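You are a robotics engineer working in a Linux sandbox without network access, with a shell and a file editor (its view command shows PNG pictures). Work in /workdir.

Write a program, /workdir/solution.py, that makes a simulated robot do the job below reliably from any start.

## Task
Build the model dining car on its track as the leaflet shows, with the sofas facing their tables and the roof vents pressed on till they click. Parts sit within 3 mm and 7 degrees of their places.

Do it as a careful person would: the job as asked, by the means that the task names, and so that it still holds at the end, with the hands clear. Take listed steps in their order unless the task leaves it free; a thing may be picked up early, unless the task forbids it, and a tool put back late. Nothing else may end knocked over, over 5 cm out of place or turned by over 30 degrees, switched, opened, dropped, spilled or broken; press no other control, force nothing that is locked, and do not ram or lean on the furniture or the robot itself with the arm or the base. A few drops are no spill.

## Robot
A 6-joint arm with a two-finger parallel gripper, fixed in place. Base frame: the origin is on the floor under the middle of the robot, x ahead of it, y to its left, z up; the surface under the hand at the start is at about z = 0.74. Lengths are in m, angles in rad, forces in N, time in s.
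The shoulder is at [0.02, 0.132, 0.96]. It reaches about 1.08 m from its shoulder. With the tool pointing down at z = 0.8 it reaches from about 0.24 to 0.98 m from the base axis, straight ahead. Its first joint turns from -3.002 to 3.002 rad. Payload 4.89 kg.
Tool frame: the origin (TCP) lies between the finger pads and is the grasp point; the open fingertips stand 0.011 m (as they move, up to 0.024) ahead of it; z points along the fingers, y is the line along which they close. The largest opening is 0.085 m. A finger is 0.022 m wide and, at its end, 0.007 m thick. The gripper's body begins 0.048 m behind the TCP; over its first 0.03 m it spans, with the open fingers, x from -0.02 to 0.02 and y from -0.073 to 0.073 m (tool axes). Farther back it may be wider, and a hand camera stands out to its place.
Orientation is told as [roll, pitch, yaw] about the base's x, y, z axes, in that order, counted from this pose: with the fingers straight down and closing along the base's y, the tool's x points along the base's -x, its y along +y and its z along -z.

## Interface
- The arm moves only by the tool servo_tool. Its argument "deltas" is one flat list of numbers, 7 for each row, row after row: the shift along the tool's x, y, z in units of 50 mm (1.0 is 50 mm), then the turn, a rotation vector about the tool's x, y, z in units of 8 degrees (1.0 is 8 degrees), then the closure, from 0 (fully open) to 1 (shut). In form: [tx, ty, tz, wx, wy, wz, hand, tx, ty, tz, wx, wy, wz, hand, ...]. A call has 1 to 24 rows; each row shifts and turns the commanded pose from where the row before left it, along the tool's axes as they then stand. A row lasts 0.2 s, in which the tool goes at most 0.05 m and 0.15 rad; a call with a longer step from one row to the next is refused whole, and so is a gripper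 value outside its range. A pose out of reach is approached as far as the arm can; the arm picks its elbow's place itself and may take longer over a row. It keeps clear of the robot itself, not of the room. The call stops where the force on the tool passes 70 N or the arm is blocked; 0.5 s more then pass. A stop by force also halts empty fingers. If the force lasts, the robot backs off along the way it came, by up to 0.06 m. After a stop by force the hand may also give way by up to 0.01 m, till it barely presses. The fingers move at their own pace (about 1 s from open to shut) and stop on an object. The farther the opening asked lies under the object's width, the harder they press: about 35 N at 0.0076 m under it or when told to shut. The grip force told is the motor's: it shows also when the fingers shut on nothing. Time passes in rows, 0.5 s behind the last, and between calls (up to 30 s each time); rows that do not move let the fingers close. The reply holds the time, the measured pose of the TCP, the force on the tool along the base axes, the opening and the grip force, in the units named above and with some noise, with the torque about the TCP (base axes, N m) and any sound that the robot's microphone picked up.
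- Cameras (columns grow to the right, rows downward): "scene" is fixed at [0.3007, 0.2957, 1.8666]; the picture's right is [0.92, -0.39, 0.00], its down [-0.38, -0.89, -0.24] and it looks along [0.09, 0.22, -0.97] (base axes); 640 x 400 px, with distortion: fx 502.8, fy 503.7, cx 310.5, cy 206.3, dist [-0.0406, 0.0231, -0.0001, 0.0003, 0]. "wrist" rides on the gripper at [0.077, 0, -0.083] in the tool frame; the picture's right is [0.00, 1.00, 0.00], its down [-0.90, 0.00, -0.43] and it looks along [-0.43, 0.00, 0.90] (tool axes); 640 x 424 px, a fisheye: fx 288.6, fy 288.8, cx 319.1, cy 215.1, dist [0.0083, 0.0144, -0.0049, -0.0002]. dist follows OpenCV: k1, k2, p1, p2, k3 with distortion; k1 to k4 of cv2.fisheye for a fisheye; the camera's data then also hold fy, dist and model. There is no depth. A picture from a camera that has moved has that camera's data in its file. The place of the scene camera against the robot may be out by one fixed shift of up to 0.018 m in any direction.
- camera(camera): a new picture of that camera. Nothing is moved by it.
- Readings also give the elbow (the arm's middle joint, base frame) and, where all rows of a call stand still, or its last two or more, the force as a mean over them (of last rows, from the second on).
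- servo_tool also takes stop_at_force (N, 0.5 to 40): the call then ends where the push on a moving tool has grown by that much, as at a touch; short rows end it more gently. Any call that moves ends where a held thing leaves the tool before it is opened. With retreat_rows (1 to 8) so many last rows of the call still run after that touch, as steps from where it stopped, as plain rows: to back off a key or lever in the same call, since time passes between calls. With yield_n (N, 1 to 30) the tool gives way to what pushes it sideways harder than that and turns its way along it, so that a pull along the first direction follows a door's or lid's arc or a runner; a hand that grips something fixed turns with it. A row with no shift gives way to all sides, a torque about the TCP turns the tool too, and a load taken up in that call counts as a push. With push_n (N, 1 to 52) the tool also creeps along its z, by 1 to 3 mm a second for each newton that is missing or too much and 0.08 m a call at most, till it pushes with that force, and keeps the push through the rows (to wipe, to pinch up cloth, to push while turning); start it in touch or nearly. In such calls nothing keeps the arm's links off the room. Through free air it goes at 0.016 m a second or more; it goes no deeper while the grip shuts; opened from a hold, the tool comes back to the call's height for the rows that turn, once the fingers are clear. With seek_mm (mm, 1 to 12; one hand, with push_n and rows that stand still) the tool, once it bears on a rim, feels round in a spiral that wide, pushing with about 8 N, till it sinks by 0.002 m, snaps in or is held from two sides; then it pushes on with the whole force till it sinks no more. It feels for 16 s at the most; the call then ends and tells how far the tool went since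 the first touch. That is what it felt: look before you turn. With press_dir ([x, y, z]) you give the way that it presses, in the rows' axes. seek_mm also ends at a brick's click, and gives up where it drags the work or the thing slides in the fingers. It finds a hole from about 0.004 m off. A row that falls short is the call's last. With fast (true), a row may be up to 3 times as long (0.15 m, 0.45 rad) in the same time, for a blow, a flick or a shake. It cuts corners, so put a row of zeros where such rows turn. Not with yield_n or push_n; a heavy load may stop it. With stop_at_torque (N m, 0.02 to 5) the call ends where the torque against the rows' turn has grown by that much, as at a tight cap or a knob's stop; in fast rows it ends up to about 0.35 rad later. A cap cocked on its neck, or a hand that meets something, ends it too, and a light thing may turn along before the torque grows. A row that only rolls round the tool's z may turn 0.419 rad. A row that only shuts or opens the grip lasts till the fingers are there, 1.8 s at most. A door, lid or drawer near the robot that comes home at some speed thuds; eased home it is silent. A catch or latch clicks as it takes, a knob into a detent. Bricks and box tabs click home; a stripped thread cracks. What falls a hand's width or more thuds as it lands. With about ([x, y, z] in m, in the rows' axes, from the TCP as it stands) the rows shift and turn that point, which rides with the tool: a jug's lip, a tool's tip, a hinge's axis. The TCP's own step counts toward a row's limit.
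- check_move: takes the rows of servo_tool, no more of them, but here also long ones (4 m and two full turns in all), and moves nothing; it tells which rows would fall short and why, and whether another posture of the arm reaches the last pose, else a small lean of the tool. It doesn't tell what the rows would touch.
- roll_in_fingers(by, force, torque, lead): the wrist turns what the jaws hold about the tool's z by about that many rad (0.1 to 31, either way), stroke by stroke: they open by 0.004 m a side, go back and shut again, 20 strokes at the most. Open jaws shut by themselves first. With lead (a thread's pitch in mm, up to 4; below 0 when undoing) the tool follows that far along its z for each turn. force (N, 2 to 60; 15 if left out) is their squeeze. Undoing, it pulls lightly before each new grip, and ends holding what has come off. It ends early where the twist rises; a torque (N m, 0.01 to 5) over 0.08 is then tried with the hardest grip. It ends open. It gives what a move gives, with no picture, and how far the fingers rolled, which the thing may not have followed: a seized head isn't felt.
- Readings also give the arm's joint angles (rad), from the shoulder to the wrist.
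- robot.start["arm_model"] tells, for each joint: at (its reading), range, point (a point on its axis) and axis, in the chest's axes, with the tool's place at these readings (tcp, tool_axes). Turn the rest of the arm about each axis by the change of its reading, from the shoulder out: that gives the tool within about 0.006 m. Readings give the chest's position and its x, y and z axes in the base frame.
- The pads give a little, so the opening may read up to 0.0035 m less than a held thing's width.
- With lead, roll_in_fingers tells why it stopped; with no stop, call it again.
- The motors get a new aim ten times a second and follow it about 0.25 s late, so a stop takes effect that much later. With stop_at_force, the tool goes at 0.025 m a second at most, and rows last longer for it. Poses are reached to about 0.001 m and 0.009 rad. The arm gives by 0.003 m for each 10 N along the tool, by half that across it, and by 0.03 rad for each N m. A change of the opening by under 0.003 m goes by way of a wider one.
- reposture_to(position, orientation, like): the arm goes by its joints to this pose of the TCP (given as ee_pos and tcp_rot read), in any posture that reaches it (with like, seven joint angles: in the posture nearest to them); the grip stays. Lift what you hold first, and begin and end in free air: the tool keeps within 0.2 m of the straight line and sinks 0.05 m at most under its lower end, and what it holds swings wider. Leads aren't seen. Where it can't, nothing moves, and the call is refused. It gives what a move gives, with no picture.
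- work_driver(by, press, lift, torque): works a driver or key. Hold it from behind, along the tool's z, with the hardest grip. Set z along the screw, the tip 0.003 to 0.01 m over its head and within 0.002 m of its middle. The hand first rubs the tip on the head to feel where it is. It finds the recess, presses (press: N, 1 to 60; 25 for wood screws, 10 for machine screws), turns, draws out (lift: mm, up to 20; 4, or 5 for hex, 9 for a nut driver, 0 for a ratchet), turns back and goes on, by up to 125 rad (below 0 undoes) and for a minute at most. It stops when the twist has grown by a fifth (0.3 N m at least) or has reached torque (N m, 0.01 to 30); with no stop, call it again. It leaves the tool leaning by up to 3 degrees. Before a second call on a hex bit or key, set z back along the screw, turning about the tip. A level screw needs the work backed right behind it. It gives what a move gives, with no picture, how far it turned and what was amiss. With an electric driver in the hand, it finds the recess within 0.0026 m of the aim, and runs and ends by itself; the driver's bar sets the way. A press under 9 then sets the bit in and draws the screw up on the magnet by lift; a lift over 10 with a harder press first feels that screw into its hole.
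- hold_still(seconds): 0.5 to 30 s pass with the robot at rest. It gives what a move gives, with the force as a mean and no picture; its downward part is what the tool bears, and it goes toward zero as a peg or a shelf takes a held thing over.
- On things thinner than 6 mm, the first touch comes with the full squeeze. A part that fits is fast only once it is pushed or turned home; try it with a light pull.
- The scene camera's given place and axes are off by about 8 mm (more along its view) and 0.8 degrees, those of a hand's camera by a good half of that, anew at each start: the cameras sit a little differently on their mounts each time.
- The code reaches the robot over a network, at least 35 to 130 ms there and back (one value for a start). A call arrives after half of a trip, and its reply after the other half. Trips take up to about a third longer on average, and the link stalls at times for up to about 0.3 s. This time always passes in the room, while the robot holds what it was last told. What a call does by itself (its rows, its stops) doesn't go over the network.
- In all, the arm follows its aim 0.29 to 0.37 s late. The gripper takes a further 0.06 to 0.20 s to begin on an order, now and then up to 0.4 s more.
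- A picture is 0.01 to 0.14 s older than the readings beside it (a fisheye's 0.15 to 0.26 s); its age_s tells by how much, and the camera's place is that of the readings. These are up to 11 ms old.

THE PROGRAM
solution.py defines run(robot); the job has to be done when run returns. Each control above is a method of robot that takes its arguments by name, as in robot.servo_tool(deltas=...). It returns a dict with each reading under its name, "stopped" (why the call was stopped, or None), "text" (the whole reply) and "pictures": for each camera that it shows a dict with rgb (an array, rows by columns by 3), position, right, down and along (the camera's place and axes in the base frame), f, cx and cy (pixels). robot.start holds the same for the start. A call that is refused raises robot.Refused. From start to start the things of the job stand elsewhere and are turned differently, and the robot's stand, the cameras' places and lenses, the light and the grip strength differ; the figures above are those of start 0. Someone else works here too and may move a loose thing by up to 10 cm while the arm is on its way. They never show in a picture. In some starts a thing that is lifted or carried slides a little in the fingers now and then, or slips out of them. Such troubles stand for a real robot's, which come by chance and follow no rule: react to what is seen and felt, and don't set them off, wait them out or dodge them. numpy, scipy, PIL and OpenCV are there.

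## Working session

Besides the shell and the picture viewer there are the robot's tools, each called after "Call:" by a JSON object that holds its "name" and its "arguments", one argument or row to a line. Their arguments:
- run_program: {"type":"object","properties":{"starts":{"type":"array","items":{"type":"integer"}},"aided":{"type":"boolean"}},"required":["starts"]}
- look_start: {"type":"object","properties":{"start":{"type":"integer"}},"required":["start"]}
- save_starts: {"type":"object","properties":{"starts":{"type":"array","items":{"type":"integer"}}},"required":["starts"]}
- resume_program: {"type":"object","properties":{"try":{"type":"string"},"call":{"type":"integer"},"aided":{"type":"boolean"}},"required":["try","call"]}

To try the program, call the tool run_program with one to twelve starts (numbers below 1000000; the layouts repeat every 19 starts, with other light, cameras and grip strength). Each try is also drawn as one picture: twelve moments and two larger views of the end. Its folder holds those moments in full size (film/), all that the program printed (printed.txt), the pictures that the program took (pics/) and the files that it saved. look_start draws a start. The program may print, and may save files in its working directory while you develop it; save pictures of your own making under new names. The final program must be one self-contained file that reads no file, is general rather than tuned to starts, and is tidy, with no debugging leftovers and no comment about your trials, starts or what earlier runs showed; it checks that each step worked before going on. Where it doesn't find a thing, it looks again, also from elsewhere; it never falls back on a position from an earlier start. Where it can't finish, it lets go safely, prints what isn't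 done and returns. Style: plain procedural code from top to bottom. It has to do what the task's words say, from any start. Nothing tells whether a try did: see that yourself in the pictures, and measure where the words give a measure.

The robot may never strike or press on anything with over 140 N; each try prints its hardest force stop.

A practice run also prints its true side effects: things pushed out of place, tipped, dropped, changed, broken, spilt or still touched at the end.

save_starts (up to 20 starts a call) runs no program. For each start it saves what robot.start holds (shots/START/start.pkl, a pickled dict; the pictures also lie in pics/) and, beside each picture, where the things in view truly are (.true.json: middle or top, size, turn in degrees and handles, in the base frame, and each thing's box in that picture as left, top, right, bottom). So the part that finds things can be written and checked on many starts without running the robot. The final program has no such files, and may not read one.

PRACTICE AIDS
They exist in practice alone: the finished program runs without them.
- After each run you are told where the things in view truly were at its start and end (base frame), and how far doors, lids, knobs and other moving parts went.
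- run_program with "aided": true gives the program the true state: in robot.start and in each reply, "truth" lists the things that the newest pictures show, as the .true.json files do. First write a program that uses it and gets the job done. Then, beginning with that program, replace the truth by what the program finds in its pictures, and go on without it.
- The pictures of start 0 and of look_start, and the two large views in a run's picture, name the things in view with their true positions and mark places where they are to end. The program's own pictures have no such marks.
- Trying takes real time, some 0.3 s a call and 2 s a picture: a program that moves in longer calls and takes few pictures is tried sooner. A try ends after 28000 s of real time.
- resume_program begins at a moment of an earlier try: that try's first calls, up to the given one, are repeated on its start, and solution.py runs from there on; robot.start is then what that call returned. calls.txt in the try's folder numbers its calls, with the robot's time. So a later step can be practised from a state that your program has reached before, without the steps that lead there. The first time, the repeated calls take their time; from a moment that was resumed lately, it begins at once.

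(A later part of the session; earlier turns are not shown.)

```bash
cd /workdir/dev/src; cat e_grasp.py
```

```text
# ---------------------------------------------------------------- choosing a grip

# The ways to pinch a part: along which of its axes, the width there and the middle of that width.
PINCHES = dict(bogie=[(1, 46, 0), (0, 66, 0)], floor=[(1, 58, 0)],
               counter=[(1, 36, 0), (0, 22, 0), (2, 38.5, 19.2)], table=[(1, 36, 0), (0, 24, 0), (2, 21.3, 10.6)],
               sofa=[(1, 36, 0), (0, 18, 0), (2, 29, 14.4)], end=[(1, 58, 0), (0, 29, -2), (2, 50, 25)],
               wall=[(1, 4, 0)], roof=[(1, 58, 0)], vent=[(1, 17, 0)])
# To be fitted into the car, a part is pinched across from above: the heights over its foot
# that the fingertips may then have, and how far off its middle they may be.
TIP_HEIGHTS = dict(bogie=(9, 14), floor=(2, 4), counter=(6, 14), table=(7, 14), sofa=(3, 8), end=(30, 38),
                   wall=(31,), roof=(2, 4), vent=(2.5,))
SHIFTS = dict(floor=(0, 20, -20, 40, -40), roof=(0, 20, -20, 40, -40), wall=(0, 28, -28, 56, -56),
              sofa=(0, -5), vent=(0,))


def twins_of(kind, pose):
    """The poses in which the part looks just the same."""
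    turns = dict(sofa=1, end=1, vent=12).get(kind, 2)
    return [pose @ at(yaw=2 * np.pi * k / turns) for k in range(turns)]


def grip_of(pose, tool, width, cost, rest=None, way=None, spares=(11, 7)):
    """A grip on a part that lies in this pose, with the tool's pose on the part and the width pinched.

    The fingers come in at the first pose of way, wider by one of the spares, and go along it as they shut.
    A grip with a rest only serves to lay the part down elsewhere, that way up.
    """
    return dict(pose=pose, tool=tool, width=width, cost=cost, rest=rest, way=way or [tool], spares=spares)


def fitting_grips(cell, thing, seat):
    """The grips in which the part can go straight into its seat."""
    kind, track, width = thing['kind'], cell['track']['pose'], PINCHES[thing['kind']][0][1]
    outward = apply(inverse(track), seat[:3, 3])[0] * track[:3, 0]
    grips = []
    for pose, side, (i, height), (j, shift) in product(
            twins_of(kind, thing['pose']), (0, np.pi), enumerate(TIP_HEIGHTS[kind]),
            enumerate(SHIFTS.get(kind, (0, 5, -5)))):
        tool = tool_pose((shift, 0, height + finger_reach(width)), side)
        if pose[2, 2] > 0.88 and reachable(cell, seat @ tool):
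            camera_inside = (seat @ tool)[:3, 0] @ outward < -20
            turn = abs(last_joint(seat @ tool) - last_joint(pose @ tool))
            grips.append(grip_of(pose, tool, width, 2 * i + 3 * j + 3 * camera_inside + turn / 2))
    return grips


def resting_poses(kind, pose, axis):
    """How a part that is pinched along this axis may be laid down: upright or on a side; a roof also on its back.

    A vent may be let go aslant, as it rocks back onto its wide foot.
    """
    up = pose[2, :3] * (np.arange(3) != axis)
    side = abs(up[:2]).argmax() if axis == 2 else 1 - axis
    on_side = np.cross(np.copysign(np.eye(3)[side], up[side]), (0, 0, np.pi / 2))
    turns, poses = [np.zeros(3)] if axis < 2 and up[2] > -0.35 else [], []
    if kind == 'roof':
        turns = turns or [np.array([np.pi, 0, 0])]
    elif up[2] < 0.7:
        turns += [on_side, on_side / 3] if kind == 'vent' else [on_side]
    for turn in turns:
        corners = apply(rigid(turn=turn), SHAPES[kind]['corners'])
        poses.append(rigid(-np.append((corners.min(0) + corners.max(0))[:2] / 2, corners[:, 2].min()), turn))
    return poses


def pinches(kind, pose, axis, width, middle):
    """The tool's poses on the part, with slanted fingers too, in which the pads hold it along this axis.

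    Each comes with a cost, which is low for upright fingers that hold much of the part near its middle.
    """
    cloud, across = SHAPES[kind]['cloud'], np.eye(3)[axis]
    up = pose[2, :3] * (1 - across) / np.linalg.norm(pose[2, :3] * (1 - across))
    level = np.eye(4)
    level[:3, :3] = np.c_[np.cross(across, up), across, up]
    points = apply(inverse(level), cloud)
    level = level @ at(points[:, 0].mean(), middle, points[:, 2].min())
    for side, tilt, height, shift in product((0, np.pi), np.arange(-1.05, 0.6, 0.2625), (2, 6, 12, 20, 30, 55),
                                             (0, 4, -4, 9, -9, 20, -20, 40, -40)):
        tips = level @ tool_pose((shift, 0, height + 11 * abs(np.sin(tilt))), side, tilt)
        x, y, z = apply(inverse(tips), cloud).T
        pressed = (abs(x) < 11) & (z < 0) & (z > -36) & (abs(abs(y) - width / 2) < 1.5)
        depth = min(-z[pressed & (y * s > 0)].min(initial=0) for s in BOTH)
        if depth > 3:
            lever = np.linalg.norm(apply(pose, cloud[pressed].mean(0))[:2] - apply(pose, cloud.mean(0))[:2])
            cost = 4 * abs(tilt) + max(14 - depth, 0) / 1.5 + np.sqrt(lever) + 40 / pressed.sum()
            yield tips @ at(z=-finger_reach(width)), cost


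def shifting_grips(kind, part_pose):
    """The grips in which the part can be laid down elsewhere, upright if it can be."""
    grips = turning_grips(part_pose) if kind == 'roof' else []
    poses = twins_of(kind, part_pose)[:6 if kind == 'vent' and abs(part_pose[2, 2]) > 0.99 else 1]
    for pose, (axis, width, middle) in product(poses, PINCHES[kind]):
        if abs(pose[2, axis]) > 0.45:
            continue
        skews = (0, 0.22, -0.22, 0.44, -0.44)[:1 if SHAPES[kind]['radius'] > 50 else 3 if width > 50 else 5]
        for (tool, cost), rest in product(pinches(kind, pose, axis, width, middle), resting_poses(kind, pose, axis)):
            if -1.1 < yaw_and_tilt(rest @ tool)[1] < 0.6 and lowest_of(hand_solids(width)[:2], rest @ tool) > 1.5:
                grips += [grip_of(pose, tool, width, cost + 20 * (rest[2, 2] < 0.8) + 20 * abs(skew), rest,
                                  [skewed(pose, tool, skew)], np.array([11, 7]) + 30 * abs(skew)) for skew in skews]
    return grips


def skewed(pose, tool, skew):
    """The tool's pose on the part, turned about the plumb line; the fingers then turn the part as they shut."""
    tips = apply(tool, (0, 0, 15))
    return rigid(tips, skew * pose[2, :3]) @ at(*-tips) @ tool


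def face_up(wall_pose):
    return max(twins_of('wall', wall_pose), key=lambda pose: pose[2, 1])


def lying_flat(foot):
    """A wall that lies face up, with its foot this far along y."""
    return rigid((0, foot, 2.1), (np.pi / 2, 0, 0))


def flat_grips(wall_pose):
    """The grips across a fallen wall, or across one of its rails, in which it can be laid over an edge of the rack."""
    pose, grips = face_up(wall_pose), []
    spans = (49.6, 24.8, (0, 28, 56, 84, 112)), (20, 10, (0, 58, 86)), (7, 46, (0, 58, 86))
    for (width, middle, shifts), side, way, depth in product(spans, (0, np.pi), BOTH, (4, -0.8)):
        face = rigid((0, -2.1, middle), (-np.pi / 2, 0, 0))
        grips += [grip_of(pose, face @ tool_pose((way * shift, 0, finger_reach(width) - depth), side), width,
                          shift / 12 - width / 8 - depth, lying_flat(24.8)) for shift in shifts]
    return grips if pose[2, 1] > 0.8 else []


def scooping_grips(wall_pose):
    """The grips for a fallen wall with room under its top edge: the fingers raise that edge as they shut.

    Those near its ends only serve to stand it in the rack again.
    """
    pose, edge = face_up(wall_pose), np.array([0, -2.1, 49.6])
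    raised = rigid(turn=(min(np.arcsin(pose[2, 2].clip(-1, 1)) - np.pi / 4, 0), 0, 0))
    grips = []
    for side, shift in product((0, np.pi), range(-112, 113, 28)):
        tool = tool_pose((shift, 0, 36.6 + finger_reach(4)), side)
        way = [at(*edge - apply(raised, edge)) @ raised @ at(y=8.4) @ tool, raised @ tool]
        cost, rest = (-30, None) if abs(shift) < 60 else (0, np.eye(4))
        grips.append(grip_of(pose, tool, 4, cost + abs(shift) / 6, rest, way, (23,)))
    return grips if pose[2, 2] > -0.1 and abs(pose[2, 0]) < 0.3 else []


def turning_grips(roof_pose):
    """The slanted grips near the ends of a roof that lies on its back, in which it can be turned over."""
    tool = rigid((0, 0, 14.75), (np.pi, 0, 0)) @ tool_pose((95, 0, 12.5), 0, -1.05) @ at(z=-finger_reach(58))
    return [dict(grip_of(pose, tool, 58, -20, np.eye(4)), turning=True)
            for pose in twins_of('roof', roof_pose) if pose[2, 2] < -0.9]


def lowest_of(solids, pose):
    return apply(pose, np.vstack([part['corners'] for part in solids]))[:, 2].min()


def room_for(cell, tool, gap, points):
    """How far the hand stays from the points as it comes in to this pose; 0 if it can't come there."""
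    hand, back = hand_solids(gap), tool @ at(z=-45)
    if lowest_of(hand, tool) < cell['table'] + 1.5 or not all(
            reachable(cell, pose) for pose in (tool, back, at(z=60) @ tool)):
        return 0.0
    room = 30.0
    for pose in (tool, tool @ at(z=-22), back, at(z=25) @ back):
        if room > 1.5:
            room = min(room, distance_to(hand, pose, points))
    return room


def between_pads(tool, gap, points):
    """Whether any of the points is between the fingers."""
    x, y, z = apply(inverse(tool @ at(z=finger_reach(gap))), points).T
    return ((abs(x) < 11) & (abs(y) < gap / 2) & (z < -3) & (z > -45)).any()


def best_grip(cell, thing, grips):
    """The best of the grips that is in reach, has room, takes nothing else along and has not just failed.

    It comes with the opening to come in with.
    """
    points, others, best = obstacle_points(cell), obstacle_points(cell, but=thing), None
    grips = [grip for grip in grips if not any(
        max(offset(grip['pose'] @ grip['way'][0], tool, 30)) < 4 for tool in cell['failed poses'])]
    for grip in grips:
        grip['cost'] += abs(last_joint(grip['pose'] @ grip['way'][0]))
    for grip in sorted(grips, key=lambda grip: grip['cost']):
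        for spare in grip['spares']:
            if best and grip['cost'] > best['cost']:
                return best
            tool, opening = grip['pose'] @ grip['way'][0], min(grip['width'] + spare, 85)
            if len(grip['way']) == 1 and between_pads(tool, opening, others):
                continue
            room = room_for(cell, tool, opening, points)
            cost = grip['cost'] + 2 * max(5 - room, 0)
            if room > 1.5 and (not best or cost < best['cost']):
                best = dict(grip, cost=cost, opening=opening)
    return best


def under_car(cell, thing):
    """Whether some of the part lies under the car's floor, or nearly."""
    points = apply(thing['pose'], SHAPES[thing['kind']]['cloud'])
    return any((abs(apply(inverse(floor['pose']), points) - (0, 0, -30)) < (158, 34, 37)).all(1).any()
               for floor in things_of(cell, 'floor', True))


def choose_grip(cell, thing, seat):
    """A grip that takes the part straight to its seat, else one to lay it down better with, else None."""
    if grip := best_grip(cell, thing, fitting_grips(cell, thing, seat)):
        return grip
    if thing['kind'] == 'wall':
        may_rise = thing['pose'][2, 2] > 0.7 or not under_car(cell, thing)
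        return best_grip(cell, thing, flat_grips(thing['pose']) + scooping_grips(thing['pose']) * bool(may_rise))
    return best_grip(cell, thing, shifting_grips(thing['kind'], thing['pose']))


# ---------------------------------------------------------------- taking a part and laying it down

def look_at(cell, thing):
    """Look closely at a loose thing; returns it as it now stands, or None if it isn't about there."""
    pose, kind = thing['pose'], thing['kind']
    picture = look_from(cell, views_of(pose[:3, 3], 100 + 0.7 * SHAPES[kind]['radius'],
                                       heading(pose[:3, 3]) + np.array([0, 0.7, -0.7, 1.4, -1.4])))
    if picture is None:
        return None
    if stands_loose(cell, thing):
        thing.update(identify(cell, picture, kind, *pose[:2, 3]) or {})
    else:
        thing['pose'] = refit(cell, picture, thing)[0]
    update_things(cell, picture)
    return nearest_of(cell, kind, pose)


def can_wait(cell, thing):
    """Whether the part is a fallen wall that is in nothing's way: it is raised more easily on the empty rack."""
    return thing['kind'] == 'wall' and all(
        gap_between(thing, other) > 6 for other in cell['things'] if other is not thing)


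def find_part(cell, kind, seat):
    """A loose part of this kind, measured from near by; one that has just been lost comes first."""
    lost = {other: locate(cell, other, cell['lost'].pop(other)) for other in list(cell['lost'])}.get(kind)
    if lost and not can_wait(cell, lost):
        return lost
    search_table(cell, {kind: 1} if kind in NEEDED else {})
    if parts := things_of(cell, kind):
        thing = min(parts, key=lambda part: (can_wait(cell, part), apart(part['pose'], seat)))
        if found := lost if thing is lost else look_at(cell, thing):
            return found
        raise Mishap('it is not where it was')
    for x, y in STATIONS:
        if thing := locate(cell, kind, cell['track']['pose'] @ at(x, y)):
            return thing
    raise Unfinished(f'no {kind} was found')


def measure_closely(cell, thing):
    """Measure the part just under the fingers once more; False if it isn't there."""
    picture = photograph(cell)
    if stands_loose(cell, thing):
        fits = [fit_edges(cell, [view], thing, LEVEL, (6, 3, 1.5)) for view in (picture, unshaded(picture))]
        pose, quality = max(fits, key=lambda fit: fit[1])
    else:
        pose, quality = refit(cell, picture, thing)
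    if quality < (0.35 if colour_share(cell, picture, thing)[1] > 0.3 else 0.6):
        return False
    thing['pose'] = pose
    return True


def pick_up(cell, thing, grip):
    """Go over the part, measure it once more, and take it with this grip."""
    thing['pose'], width = grip['pose'], grip['width']
    cloud = apply(inverse(grip['tool']), SHAPES[thing['kind']]['cloud'])
    back = at(z=cloud[np.hypot(cloud[:, 0], cloud[:, 1]) < 45, 2].min() - 8 - finger_reach(width))
    set_opening(cell, grip['opening'])
    travel(cell, thing['pose'] @ grip['way'][0] @ back)
    if measure_closely(cell, thing):
        way = [thing['pose'] @ tool for tool in grip['way']]
        move_to(cell, way[0] @ back)
        if move_to(cell, way[0], step=4, stop_at_force=5):
            settle(cell, way[0], 0.9)
            cell['closure'] = 1.0
            for tool in way[1:]:
                move_to(cell, tool, step=12)
            set_opening(cell, 0)
            narrowest = 0.9 * width if grip['rest'] is None else max(0.3 * width, width - 16)
            if narrowest - 1 < cell['gap'] < width + grip['spares'][-1] - 4:
                # Shutting squares the part between the pads; what is left of the miss stays.
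                miss = inverse(cell['tool']) @ way[-1]
                thing['in hand'] = rigid(miss[:3, 3] * (1, 0, 1), turn_of(miss) * (0, 1, 0)) @ inverse(grip['tool'])
                thing.update(grip=grip, gap=cell['gap'], hover=20)
                cell['held'] = thing
                return
            set_opening(cell, grip['opening'])
        move_to(cell, cell['aim'] @ back, step=10)
    cell['failed poses'].append(thing['pose'] @ grip['way'][0])
    lose(cell, thing)
    raise Mishap('it could not be taken')


def let_go(cell):
    """Open the fingers a little and draw them back clear of the part."""
    held, cell['held'] = cell['held'], None
    set_opening(cell, held['grip']['width'] + 9)
    move_to(cell, cell['aim'] @ at(z=-55), step=10)


def give_up_grip(cell, reason):
    """Let go of a part that has not been lifted, so as to try another grip."""
    held = cell['held']
    cell['failed poses'].append(cell['aim'])
    let_go(cell)
    lose(cell, held)
    raise Mishap(reason)


def table_places(cell):
    """Poses in which the held part can lie on the table: first those near by, well in reach and with much room."""
    held, edges, tree = cell['held'], cell['table edges'], cKDTree(obstacle_points(cell)[:, :2])
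    rest = np.eye(4) if held['grip']['rest'] is None else held['grip']['rest']
    cloud = SHAPES[held['kind']]['cloud']
    spots = apply(cell['track']['pose'], np.mgrid[-500:500:20, -200:300:20, :1].reshape(3, -1).T)
    awkward = (abs(np.hypot(*spots[:, :2].T) - 630) - 170).clip(0)
    costs = np.linalg.norm(spots - held['pose'][:3, 3], axis=1) + 3 * awkward
    options = []
    for yaw in heading(cell['track']['pose'][:3, 0]) + np.arange(12) * np.pi / 6:
        outlines = spots[:, None, :2] + apply(at(yaw=yaw) @ rest, cloud[::len(cloud) // 40 + 1])[:, :2]
        on_table = (outlines @ edges[:, :2].T + edges[:, 2] < 0).all((1, 2))
        room = tree.query(outlines, distance_upper_bound=60)[0].min(1).clip(0, 60)
        turn = np.linalg.norm(turn_of(inverse(at(yaw=yaw) @ rest) @ held['pose']))
        options += [(costs[i] - 8 * room[i] + 20 * turn, at(*spots[i], yaw) @ rest)
                    for i in np.flatnonzero(on_table & (room > 8))]
    return [pose for _, pose in sorted(options, key=lambda option: option[0])]


def rack_places(cell):
    """Poses for the held wall: upright in a slot of the rack, or flat on it with its top edge standing out."""
    held, stand = cell['held'], things_of(cell, 'empty_rack', True)[0]
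    if held['grip']['width'] < 5:
        poses = [pose for side in BOTH for pose in twins_of('wall', stand['pose'] @ at(0, RACK_Y * side, RACK_Z))]
    else:
        edges = [(x, 42 * side, np.pi * (side > 0)) for x in (0, 70, -70) for side in BOTH]
        edges += [(140 * side, 0, side * np.pi / 2) for side in BOTH]
        ledges = [stand['pose'] @ at(x, y, RACK_TOP, yaw) @ lying_flat(34.6) for x, y, yaw in edges]
        poses = [pose for pose in ledges
                 if best_grip(cell, held, [grip for grip in scooping_grips(pose) if grip['rest'] is None])]
    points = obstacle_points(cell, but=stand)
    return sorted((pose for pose in poses if distance_to(SHAPES['wall']['solids'], pose, points) > 3),
                  key=lambda pose: apart(pose, held['pose']))


def way_down(held, place):
    """The tool's poses that lay the held part in this place.

    A roof that is being turned over is stood on its far end, and swivels between the pads as the hand sinks.
    """
    if not held['grip'].get('turning'):
        return [place @ inverse(held['in hand'])]
    return [place @ tool_pose((248 * np.cos(a) - 153 - 40 * a, 0, 240 * np.sin(a) + 4), np.pi, 0.3 + 1.25 * a)
            @ at(z=-finger_reach(58)) for a in np.linspace(0.8, 0, 24)]


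def free_places(cell, first):
    """The places for the held part at which the hand has room as well: this first one, then the best of the others."""
    held, points = cell['held'], obstacle_points(cell)
    on_rack, room, lift = (rack_places(cell), 1.5, 6) if held['kind'] == 'wall' else ([], 8, 4)
    for place in sorted(on_rack + table_places(cell), key=lambda place: not np.array_equal(place, first)):
        way = way_down(held, place)
        if (all(apart(way[0], tool) > 25 for tool in cell['failed poses'])
                and all(map(wrist_is_free, line(cell['aim'], way[0], 100)))
                and all(room_for(cell, at(z=lift) @ tool, held['grip']['width'] + 9, points) > room
                        for tool in way[::4])):
            yield place


def choose_place(cell, first=None):
    """The best free place for the held part; if it won't be upright there, one from which it can be set upright."""
    held, righting = cell['held'], []
    rest = held['grip']['rest']
    if rest is not None and rest[2, 2] < 0.8:
        righting = [grip for grip in shifting_grips(held['kind'], rest) if grip['rest'][2, 2] > 0.8]
    places = []
    for place in islice(free_places(cell, first), 80):
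        grips = [dict(grip, pose=place @ inverse(rest) @ grip['pose']) for grip in righting]
        if not grips or best_grip(cell, held, grips):
            return place
        places.append(place)
    if places:
        return places[0]
    if held['pose'][2, 3] < held['grip']['pose'][2, 3] + 5:
        give_up_grip(cell, 'it cannot be laid down in this grip')
    raise Mishap('there is no room to lay it down')


def set_down(cell):
    """Lay the held part on the table, or a wall on the rack, after a look at whether the place is still free.

    If it touches too early, it may hang lower than reckoned: at the next place, it is let down by feel from higher up.
    """
    held, place = cell['held'], choose_place(cell)
    try:
        travel(cell, at(z=55) @ way_down(held, place)[0])
        update_things(cell, photograph(cell))
        place = choose_place(cell, place)
        travel(cell, at(z=held['hover']) @ way_down(held, place)[0])
    except Mishap:
        cell['failed poses'].append(way_down(held, place)[0])
        held['hover'] = min(held['hover'] + 10, 50)
        raise
    follow(cell, [at(z=held['hover']) @ tool for tool in way_down(held, place)], rest=0, stop_at_force=15)
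    move_up(cell, -held['hover'] - 6, step=1.5, stop_at_force=3)
    let_go(cell)
    held['pose'] = place
    lose(cell, held)


def ways_out(cell, thing):
    """Level shifts of the part: first those that give it room without pushing it into the other things."""
    others = [other for other in cell['things'] if other is not thing]
    cloud, points = apply(thing['pose'], SHAPES[thing['kind']]['cloud']), obstacle_points(cell, but=thing)
    in_plan, edges = cKDTree(points[points[:, 2] > cloud[:, 2].min() + 2, :2]), cell['table edges']
    touch, options = min(0, *(gap_between(thing, other) for other in others)) - 1, []
    for angle in heading(cell['track']['pose'][:3, 0]) + np.arange(24) * np.pi / 12:
        pushed = 0.0
        for length in range(10, 130, 10):
            shift = length * np.array([np.cos(angle), np.sin(angle), 0])
            moved, plan = dict(thing, pose=at(*shift) @ thing['pose']), (cloud + shift)[:, :2]
            pushed += sum(max(touch - gap_between(moved, other), 0) for other in others)
            cramped = (50 - in_plan.query(plan)[0].clip(0, 50)).mean()
            outside = (plan @ edges[:, :2].T + edges[:, 2]).max().clip(0)
            far = max(np.hypot(*plan.mean(0)) - 800, 0)
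            detour = abs(length - 30) / (5 + SHAPES[thing['kind']]['radius'] / 5)
            options.append((cramped + 10 * pushed + outside + far / 5 + detour, shift))
    return [shift for _, shift in sorted(options, key=lambda option: option[0])]


def draw_out(cell):
    """Slide the part that has just been taken out from under the car: lifted there, it would tip the car over."""
    held, others = cell['held'], obstacle_points(cell)
    if not under_car(cell, held):
        return
    for shift in ways_out(cell, held):
        hands = [at(*share * shift + (0, 0, 3)) @ cell['aim'] for share in (0.5, 1)]
        if (np.linalg.norm(shift) < 55 and not under_car(cell, dict(held, pose=at(*0.7 * shift) @ held['pose']))
                and all(distance_to(hand_solids(cell['gap']), hand, others) > 1 for hand in hands)):
            move_to(cell, hands[-1], step=3, stop_at_force=5)
            break
    if under_car(cell, held):
        give_up_grip(cell, 'it is still under the car')


def pressing_poses(thing):
    """Poses in which the shut fingertips bear on the part from above, first the upright ones near its middle."""
    cloud, options = apply(thing['pose'], SHAPES[thing['kind']]['cloud']), []
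    for spot, yaw, tilt in product(cloud[::len(cloud) // 25 + 1], np.arange(12) * np.pi / 6, (0, 0.3, -0.3, 0.6, -0.6)):
        top = cloud[np.hypot(*(cloud - spot)[:, :2].T) < 12, 2].max() + 11 * abs(np.sin(tilt))
        tool = tool_pose((*spot[:2], top), yaw, tilt) @ at(z=-finger_reach(0))
        options.append((np.hypot(*(spot - cloud.mean(0))[:2]) + 30 * abs(tilt) + abs(last_joint(tool)), tool))
    return [tool for _, tool in sorted(options, key=lambda option: option[0])]


def drag_clear(cell, thing):
    """Press the shut fingers on a part that offers no grip, and drag it to where it has more room."""
    lose(cell, thing)
    others = obstacle_points(cell)
    tools = list(islice((tool for tool in pressing_poses(thing) if room_for(cell, tool, 0, others) > 3), 60))
    for shift, tool in product(ways_out(cell, thing)[:40], tools):
        if all(room_for(cell, at(*share * shift) @ tool, 0, others) > 3 for share in (1, 0.7, 0.35)):
            set_opening(cell, 0)
            travel(cell, tool @ at(z=-15))
            move_to(cell, tool @ at(z=6), step=2, stop_at_force=3)
            follow(cell, line(cell['aim'], at(*shift) @ cell['aim'], 3), push_n=6, stop_at_force=15)
            move_to(cell, cell['tool'] @ at(z=-45), step=10)
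            lose(cell, dict(thing, pose=at(*shift) @ thing['pose']))
            return
    raise Mishap('there is no way to get at it')


def make_room(cell, thing, seat):
    """Drag a part that offers no grip to where it does; if there is no such place, shift the loose part next to it."""
    others = [other for other in cell['things'] if other is not thing]
    neighbours = [other for other in others if stands_loose(cell, other) and gap_between(thing, other) < 29]
    dragged = dict(thing, pose=at(*ways_out(cell, thing)[0]) @ thing['pose'])
    if neighbours and not choose_grip(dict(cell, things=[*others, dragged]), dragged, seat):
        neighbour = min(neighbours, key=lambda other: gap_between(thing, other))
        if grip := best_grip(cell, neighbour, shifting_grips(neighbour['kind'], neighbour['pose'])):
            pick_up(cell, neighbour, grip)
            set_down(cell)
        else:
            drag_clear(cell, neighbour)
    else:
        drag_clear(cell, thing)
```

```bash
cd /workdir/dev/src; cat f_build.py d_tumbled.py
```

```text
# ---------------------------------------------------------------- setting a part in its place

# The leaflet's steps: each part with its place on the track (x, y, height over the table, yaw).
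STEPS = [
    ('bogie', (PIN_X, 0, 21, 0)), ('bogie', (-PIN_X, 0, 21, 0)),
    ('floor', (0, 0, 43, 0)),
    ('counter', (0, 0, 53, 0)), ('table', (72, 0, 53, 0)), ('table', (-72, 0, 53, 0)),
    ('sofa', (46, 0, 53, 0)), ('sofa', (98, 0, 53, np.pi)),
    ('sofa', (-46, 0, 53, np.pi)), ('sofa', (-98, 0, 53, 0)),
    ('end', (ROD_X, 0, 53, np.pi)), ('end', (-ROD_X, 0, 53, 0)),
    ('wall', (0, SLOT_Y, 53, 0)), ('wall', (0, -SLOT_Y, 53, 0)),
    ('roof', (0, 0, 103, 0)),
    ('vent', (ROD_X, 0, 118, 0)), ('vent', (-ROD_X, 0, 118, 0))]

# The height over its seat at which a part first meets its guides, and how far out these are.
GUIDES = dict(bogie=(8, 15), floor=(8.5, 112), counter=(5.2, 15), table=(5.2, 15), sofa=(5.2, 15),
              end=(73.2, 15), wall=(50, 131), roof=(23.2, 137), vent=(8.2, 0))


def between(right, left, z):
    return at(*(right[:2] + left[:2]) / 2, z, heading(right - left))


def seat_of(cell, kind, place):
    """Where the part goes, reckoned from the parts that carry it as they were last seen."""
    x, y, z, yaw = place
    if kind == 'bogie':
        return cell['track']['pose'] @ at(*place)
    if kind == 'floor':
        return between(*(bogie['pose'][:3, 3] for bogie in things_of(cell, 'bogie', True)), cell['table'] + z)
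    if kind == 'wall':
        right, left = (end['pose'] for end in things_of(cell, 'end', True))
        return between(apply(right, (SLOT_X, -y, 0)), apply(left, (SLOT_X, y, 0)), cell['table'] + z)
    return things_of(cell, 'floor', True)[0]['pose'] @ at(x, y, z - 43, yaw)


def in_seat(thing, seat):
    span = GUIDES[thing['kind']][1]
    return thing['pose'][2, 2] > 0.996 and any(
        max(offset(pose, seat, span)) < 2.3 for pose in twins_of(thing['kind'], thing['pose']))


def measure_placed(cell, picture, thing):
    """Fit a part of the car where it was last seen, else in the middle of its seat; else leave it as it was."""
    last_seen = thing['pose']
    for pose in (last_seen, seat_of(cell, *thing['step'])):
        thing['pose'] = pose
        thing['pose'], quality = refit(cell, picture, thing)
        if quality > 0.6:
            return
    thing['pose'] = last_seen


def measure_car(cell, picture):
    """Measure anew the parts of the car that carry others: they shift a little within their play."""
    for kind in ('bogie', 'floor', 'end'):
        for thing in things_of(cell, kind, True):
            if apart(thing['pose'], picture['tool']) < SHAPES[kind]['radius'] + 95:
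                measure_placed(cell, picture, thing)


def check_furniture(cell, picture):
    """Take furniture that has been knocked off its seat for lost, as long as no wall bars the way to it."""
    if things_of(cell, 'wall', True):
        return
    for thing in [thing for kind in ('counter', 'table', 'sofa') for thing in things_of(cell, kind, True)]:
        if colour_share(cell, picture, thing)[0] > 0.7 and refit(cell, picture, thing)[1] < 0.33:
            print(f"A {thing['kind']} is no longer in its place.")
            lose(cell, thing)


def inspect_car(cell):
    """Look down on each end of the car: at the slots for the walls, the rods for the roof and the furniture."""
    for end in things_of(cell, 'end', True):
        if picture := look_from(cell, [end['pose'] @ tool_pose((0, 0, 115), yaw) for yaw in (np.pi, 0)]):
            measure_car(cell, picture)
            check_furniture(cell, picture)


def measure_in_hand(cell, picture):
    """See how the held part sits in the fingers; it may have slid down on the way."""
    held, tool = cell['held'], picture['tool']
    fits = []
    for slide in (0,) if held['kind'] == 'wall' else (0, 2, 4, 6, 9, 12):
        held['pose'] = tool @ at(z=slide) @ held['in hand']
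        spread = (0.3, 0.2, 1, 0.001, 0.01, 0.002) if slide else (0.3, 0.2, 0.05, 0.001, 0.002, 0.002)
        held['pose'], quality = fit_edges(cell, [picture], held, spread, (3, 2, 1.5), tool)
        fits.append((quality + 4 * colour_overlap(cell, picture, held) + 0.2 * (slide == 0), quality, held['pose']))
    _, quality, held['pose'] = max(fits, key=lambda fit: fit[0])
    if quality < 0.2:
        raise Mishap('it sits askew in the fingers')
    held['in hand'] = inverse(tool) @ held['pose']


def level_wall(cell, seat, top):
    """Bear the held wall on both ends, just inside their slots: that levels it and tells how low it hangs."""
    held = cell['held']
    inward = (things_of(cell, 'floor', True)[0]['pose'][:2, 3] - seat[:2, 3]) / 4
    move_to(cell, at(*inward, top + 10) @ seat @ inverse(held['in hand']), step=5)
    if move_up(cell, -18, step=1, stop_at_force=2.5):
        raise Mishap('it did not come to bear on the ends')
    held['in hand'] = inverse(cell['tool']) @ at(z=seat[2, 3] + top - held['pose'][2, 3]) @ held['pose']
    move_up(cell, 4)


def lower(cell, seat, entry):
    """Let the held part down by feel; returns how high over its seat it came to bear."""
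    held, stops = cell['held'], 0
    follow(cell, [cell['aim']], rest=4)
    free, free_moment = cell['force'], cell['moment']
    height = held['pose'][2, 3] - seat[2, 3]
    while height > -4:
        entering = height > entry - 4.5
        drop, step = (height + 5, 0.8) if height < 13 else (4, 1) if entering else (min(height - 9, 20), 3)
        stops += not move_up(cell, -drop, step, rest=5, stop_at_force=3)
        height, push = held['pose'][2, 3] - seat[2, 3], cell['force'] - free
        # A wall that catches at one end would only pivot in the fingers, under very little force.
        twist = abs((cell['moment'] - free_moment) @ seat[:3, 1])
        caught = held['kind'] == 'wall' and entering and 0.13 * push[2] + twist > 0.12
        if caught or stops > 2 or stops and (height < 0.8 or height > entry - 1.5):
            break
        if np.linalg.norm(push[:2]) > 1:
            move_to(cell, at(*0.2 * push[:2]) @ cell['aim'])
    return height


def clicked(cell):
    return 'snap' in cell['sounds'] or 'click' in cell['sounds']


def press_home(cell):
    """Press the held vent down on its rod till it clicks."""
    for force in (6, 12, 18):
        if not clicked(cell):
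            follow(cell, [cell['aim']], rest=9, push_n=force)
            cell['aim'] = cell['tool']
    return clicked(cell)


def insert(cell, kind, place):
    """Carry the held part to its place and set it in, trying a little aside where it catches."""
    held, (entry, span) = cell['held'], GUIDES[kind]
    travel(cell, at(z=entry + 12) @ seat_of(cell, kind, place) @ inverse(held['in hand']))
    for x, y in ((0, 0), (0, 0), (0.8, 0), (-0.8, 0), (0, 0.7), (0, -0.7), (1.5, 0), (-1.5, 0)):
        picture = photograph(cell)
        measure_in_hand(cell, picture)
        measure_car(cell, picture)
        seat = seat_of(cell, kind, place) @ at(x, y)
        if kind == 'wall':
            level_wall(cell, seat, entry)
        hover = at(z=entry + (2 if kind == 'wall' else 4)) @ seat @ inverse(held['in hand'])
        move_to(cell, hover, step=5)
        settle(cell, hover, 0.75 + span / 300, span)
        cell['sounds'] = ''
        height = lower(cell, seat, entry)
        if press_home(cell) if kind == 'vent' and height < entry - 2 else abs(height) < 3.3:
            return
        move_up(cell, entry + 13 - (held['pose'][2, 3] - seat[2, 3]), step=5)
        if height < -3.3:
            raise Mishap('it has shifted in the fingers')
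    raise Mishap('it would not go in')


def sits_well(cell, thing, place):
    """Check in a picture that the part that has just been let go sits in its place."""
    picture = photograph(cell)
    measure_car(cell, picture)
    thing['pose'] = seat = seat_of(cell, thing['kind'], place)
    thing['pose'], quality = refit(cell, picture, thing)
    check_furniture(cell, picture)
    return quality > 0.5 and colour_share(cell, picture, thing)[1] > 0.25 and in_seat(thing, seat)


def steps_left(cell):
    return [step for step in STEPS if not any(thing.get('step') == step for thing in cell['things'])]


def try_part(cell, kind, place):
    """One try at a step; returns the part once it is seen in its seat, or None if there is more to do first."""
    if cell['held']:
        set_down(cell)
    if kind in ('wall', 'roof'):
        inspect_car(cell)
        if steps_left(cell)[0] != (kind, place):
            return None
    seat = seat_of(cell, kind, place)
    thing = find_part(cell, kind, seat)
    if in_seat(thing, seat):
        return thing
    grip = choose_grip(cell, thing, seat)
    if len(cell['failed poses']) > 4:
        # So many grips have failed that the part is better moved first.
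        grip, cell['failed poses'] = None, []
    if not grip:
        make_room(cell, thing, seat)
        return None
    pick_up(cell, thing, grip)
    draw_out(cell)
    if grip['rest'] is not None:
        set_down(cell)
        return None
    insert(cell, kind, place)
    let_go(cell)
    if kind == 'vent' or sits_well(cell, thing, place):
        return thing
    lose(cell, thing)
    raise Mishap('it does not seem to sit right')


def build(cell):
    """Carry out the leaflet's steps in their order, trying again where one goes wrong or comes undone."""
    tries = dict.fromkeys(STEPS, 0)
    while steps := steps_left(cell):
        kind, place = step = steps[0]
        cell['tries'] = tries[step]
        tries[step] += 1
        if tries[step] > 14:
            raise Unfinished(f'the {kind} could not be put in its place')
        try:
            if thing := try_part(cell, kind, place):
                thing.update(pose=seat_of(cell, kind, place), placed=True, step=step)
                cell['failed poses'] = []
        except (Mishap, cell['robot'].Refused) as trouble:
            print(f'The {kind}: {trouble}.')


# ---------------------------------------------------------------- finding a part that has fallen

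def main_colours(kind):
    """What a part's main body may look like: a white one is grey in the shade."""
    return [WHITE, GREY] if WHITE in SHAPES[kind]['main'] else SHAPES[kind]['main']


def stray_view(cell, picture, kind):
    """The unshaded picture, with known things of the kind's main colour HIDDEN."""
    labels = picture['labels'].copy()
    colours = [WHITE, GREY, DARK] if WHITE in SHAPES[kind]['main'] else SHAPES[kind]['main']
    for thing in cell['things']:
        if colour_share(cell, picture, thing)[0]:
            alike = None if thing['kind'] == 'leaflet' else colours
            labels[silhouette(cell, picture, thing, alike, margin=3)] = HIDDEN
    return dict(unshaded(picture), labels=labels)


def stray_patches(cell, view, kind, point):
    """The patches of the kind's main colour, as their points on the level plane through the point, nearest first."""
    model = SHAPES[kind]
    span = 1.2 * (camera_pose(cell, view)[2, 3] - point[2]) + model['radius']
    step = span / 350
    labels = plan_view(cell, view, point - span, point + span, point[2], step)
    mask = np.isin(labels, main_colours(kind)).astype(np.uint8)
    speck, join = (np.ones((2 * int(size / step) + 3,) * 2) for size in (model['radius'] / 100, model['radius'] / 2.5))
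    mask = cv2.morphologyEx(mask, cv2.MORPH_OPEN, speck)
    count, patches = cv2.connectedComponents(cv2.morphologyEx(mask, cv2.MORPH_CLOSE, join[:21, :21]))
    patches = [point[:2] - span + np.argwhere(patches == i)[:, ::-1] * step for i in range(1, count)]
    sides = np.sort(np.ptp(model['corners'], axis=0))
    patches = [patch for patch in patches if len(patch) * step ** 2 > 0.25 * sides[0] * sides[2]
               and np.ptp(patch, axis=0).max() < 3.5 * sides[2]]
    return sorted(patches, key=lambda patch: np.linalg.norm(patch.mean(0) - point[:2]))


def grazing_planes(eye, patch, z):
    """Planes through the eye that touch the patch from all sides, as normals and offsets."""
    angles = np.arange(16) * np.pi / 8
    directions = np.c_[np.cos(angles), np.sin(angles)]
    normals = np.c_[directions * (eye[2] - z), ((patch - eye[:2]) @ directions.T).max(0)]
    normals /= np.linalg.norm(normals, axis=1, keepdims=True)
    return np.c_[normals, normals @ eye]


def likely_poses(cell, views, kind, spot):
    """Some quite different poses in which the part covers the stray patch at the spot, and little else."""
    model = SHAPES[kind]
    planes = [grazing_planes(camera_pose(cell, view)[:3, 3], patch, spot[2])
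              for view in views for patch in stray_patches(cell, view, kind, spot)[:1]]
    if len(planes) < 2:
        return []
    normals, offsets = np.vstack(planes)[:, :3], np.vstack(planes)[:, 3]
    body = np.vstack([part['corners'] for part in model['solids'] if part['colour'] in model['main']])
    corners = body[ConvexHull(body).vertices]
    middle, half = (body.max(0) + body.min(0)) / 2, np.ptp(body, axis=0) / 2
    outline = corners[np.unique((corners @ Rotation.random(40, random_state=0).apply((1, 0, 0)).T).argmax(0))]
    outline = np.vstack([outline * (share, 1, 1) for share in ((1, 0.6, 0.2) if half[0] > 50 else (1,))]) - middle
    costs = [sum(cv2.distanceTransform(off.astype(np.uint8), cv2.DIST_L2, 3).clip(0, 25) / 2 for off in (
        ~np.isin(view['labels'], [HIDDEN, *main_colours(kind)]), view['labels'] == GREEN)) for view in views]

    def misfit(turns, shifts):
        points = shifts[:, None] + outline @ turns.inv().as_matrix()
        total = (offsets - (points @ normals.T).max(1)).clip(0).mean(1)
        total += (cell['table'] - points[..., 2].min(1)).clip(0) / 2
        for view, cost in zip(views, costs):
            pixels = project(cell, view, points.reshape(-1, 3)).reshape(len(points), -1, 2).astype(np.float32)
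            total += cv2.remap(cost, pixels, None, cv2.INTER_LINEAR).mean(1) / len(views)
        return total

    turns, poses = Rotation.random(3000, random_state=0), []
    shifts = (offsets - (outline @ turns.inv().as_matrix() @ normals.T).max(1)) @ np.linalg.pinv(normals).T
    errors, random = misfit(turns, shifts), np.random.default_rng(0)
    for _ in range(12):
        turn, shift = turns[errors.argmin()], shifts[errors.argmin()]
        errors[(turns * turn.inv()).magnitude() < 0.7] = np.inf
        spread = np.diag([*np.full(3, model['radius'] / 8), 0.2, 0.2, 0.2]) ** 2
        for _ in range(25):
            nudges = random.multivariate_normal(np.zeros(6), spread, 150)
            best = nudges[misfit(turn * Rotation.from_rotvec(nudges[:, 3:]), shift + nudges[:, :3]).argsort()[:15]]
            turn, shift = turn * Rotation.from_rotvec(best.mean(0)[3:]), shift + best.mean(0)[:3]
            spread = 0.25 * spread + 0.75 * best.T @ best / len(best)
        poses.append(rigid(shift, turn.as_rotvec()) @ at(*-middle))
    return poses


def turned_over(kind, pose):
    """The part about the same middle, turned by quarter turns; a long one by half turns."""
    corners = np.vstack([part['corners'] for part in SHAPES[kind]['solids'] if part['colour'] in SHAPES[kind]['main']])
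    middle = (corners.min(0) + corners.max(0)) / 2
    turns = Rotation.create_group('O' if SHAPES[kind]['radius'] < 35 else 'D2').as_rotvec()
    return [pose @ rigid(middle, turn) @ at(*-middle) for turn in turns]


def laid_flat(cell, kind, pose):
    """The pose nearest to this one in which the part rests on one of its sides on the table."""
    corners, axis = SHAPES[kind]['corners'], abs(pose[2, :3]).argmax()
    turn = Rotation.align_vectors([(0, 0, np.sign(pose[2, axis]))], [pose[:3, axis]])[0]
    middle = apply(pose, corners.mean(0))
    flat = rigid(middle, turn.as_rotvec()) @ at(*-middle) @ pose
    return at(z=cell['table'] - (flat[2, 3] if flat[2, 2] > 0.9 else apply(flat, corners)[:, 2].min())) @ flat


def colour_match(cell, view, thing):
    """The share of the thing in view that shows its main colour just where its shape has that."""
    model = SHAPES[thing['kind']]
    points = model['cloud'][len(model['corners']):]
    points = points[::len(points) // 300 + 1]
    eye = apply(inverse(thing['pose']), camera_pose(cell, view)[:3, 3])
    labels = labels_at(cell, view, thing, apply(thing['pose'], points))
    expected = cast(model['solids'], eye, points - eye)[1]
    agree = np.isin(expected, model['main']) == np.isin(labels, main_colours(thing['kind']))
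    return agree[labels != HIDDEN].sum() / ((labels != HIDDEN).sum() + 1)


def judged(cell, views, kind, pose, spread, bonus=1.0):
    """The part as it fits the views near this pose, with a score that is low if they don't bear it out."""
    thing = dict(kind=kind, pose=pose, placed=False)
    for reaches in ((6, 4), (3, 2, 1.5)):
        thing['pose'], quality = fit_edges(cell, views, thing, spread, reaches)
    overlap, match = (np.mean([measure(cell, view, thing) for view in views])
                      for measure in (colour_overlap, colour_match))
    sunk = cell['table'] - apply(thing['pose'], SHAPES[kind]['corners'])[:, 2].min()
    on_its_head = kind == 'wall' and thing['pose'][2, 2] < -0.9
    floats = sunk < -3.2 and all(gap_between(thing, other) > 3.2 for other in cell['things'])
    weight = bonus - 0.12 * on_its_head - 0.15 * floats if quality > 0.45 and overlap > 0.33 and sunk < 4 else 0.5
    return dict(thing, pose=at(z=max(sunk, 0)) @ thing['pose'], score=weight * (quality + (overlap + match) / 2))


def best_fit(cell, views, kind, last_pose, poses):
    """The part in the pose, near one of these, that the views bear out best.

    It counts as a little likelier that it lies as it last did, or flat on the table.
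    """
    turn = 3 / SHAPES[kind]['radius']
    free, level = (3, 3, 3, 0.1, 0.1, turn), (3, 3, 0, 0, 0, turn)
    options = [judged(cell, views, kind, last_pose, free, 1.05)]
    options += [judged(cell, views, kind, pose, free) for pose in poses]
    for option in sorted(options, key=lambda thing: -thing['score'])[:1 if turn > 0.05 else 3]:
        options += [judged(cell, views, kind, pose, free) for pose in turned_over(kind, option['pose'])]
    for option in sorted(options, key=lambda thing: -thing['score'])[:8]:
        options.append(judged(cell, views, kind, laid_flat(cell, kind, option['pose']), level, 1.1))
    return max(options, key=lambda thing: thing['score'])


def nearest_of(cell, kind, pose, within=20):
    near = [thing for thing in things_of(cell, kind) if apart(thing['pose'], pose) < within]
    return min(near, key=lambda thing: apart(thing['pose'], pose), default=None)


def locate(cell, kind, last_pose):
    """Look from three sides for a part that may lie any way up near this pose, and add it to the things."""
    point = np.append(last_pose[:2, 3], cell['table'] + 20)
    picture = overview(cell, point)
    patches = stray_patches(cell, stray_view(cell, picture, kind), kind, point)[:3] if picture else []
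    finds = [(dict(score=0), [])]
    for spot in [*(np.append(patch.mean(0), point[2]) for patch in patches), point]:
        yaws = neutral_yaw(spot) + 0.4 * np.sin(2 * cell['tries']) + np.array([0, 0.4, -0.4])
        pictures = [look_from(cell, views_of(spot, 125 + 0.7 * SHAPES[kind]['radius'], yaws + turn, (0.15, 0.5, -0.5)))
                    for turn in (-2.1, 0, 2.1)]
        if pictures := list(filter(None, pictures)):
            views = [stray_view(cell, picture, kind) for picture in pictures]
            finds.append((best_fit(cell, views, kind, last_pose, likely_poses(cell, views, kind, spot)), pictures))
            if finds[-1][0]['score'] > 1.3:
                break
    thing, pictures = max(finds, key=lambda find: find[0]['score'])
    if thing['score'] < 1:
        return None
    if kind == 'vent':
        thing['pose'] = thing['pose'] @ at(yaw=heading(thing['pose'][2]))
    cell['things'].append(thing)
    for picture in pictures:
        update_things(cell, picture)
    return nearest_of(cell, kind, thing['pose'])
```

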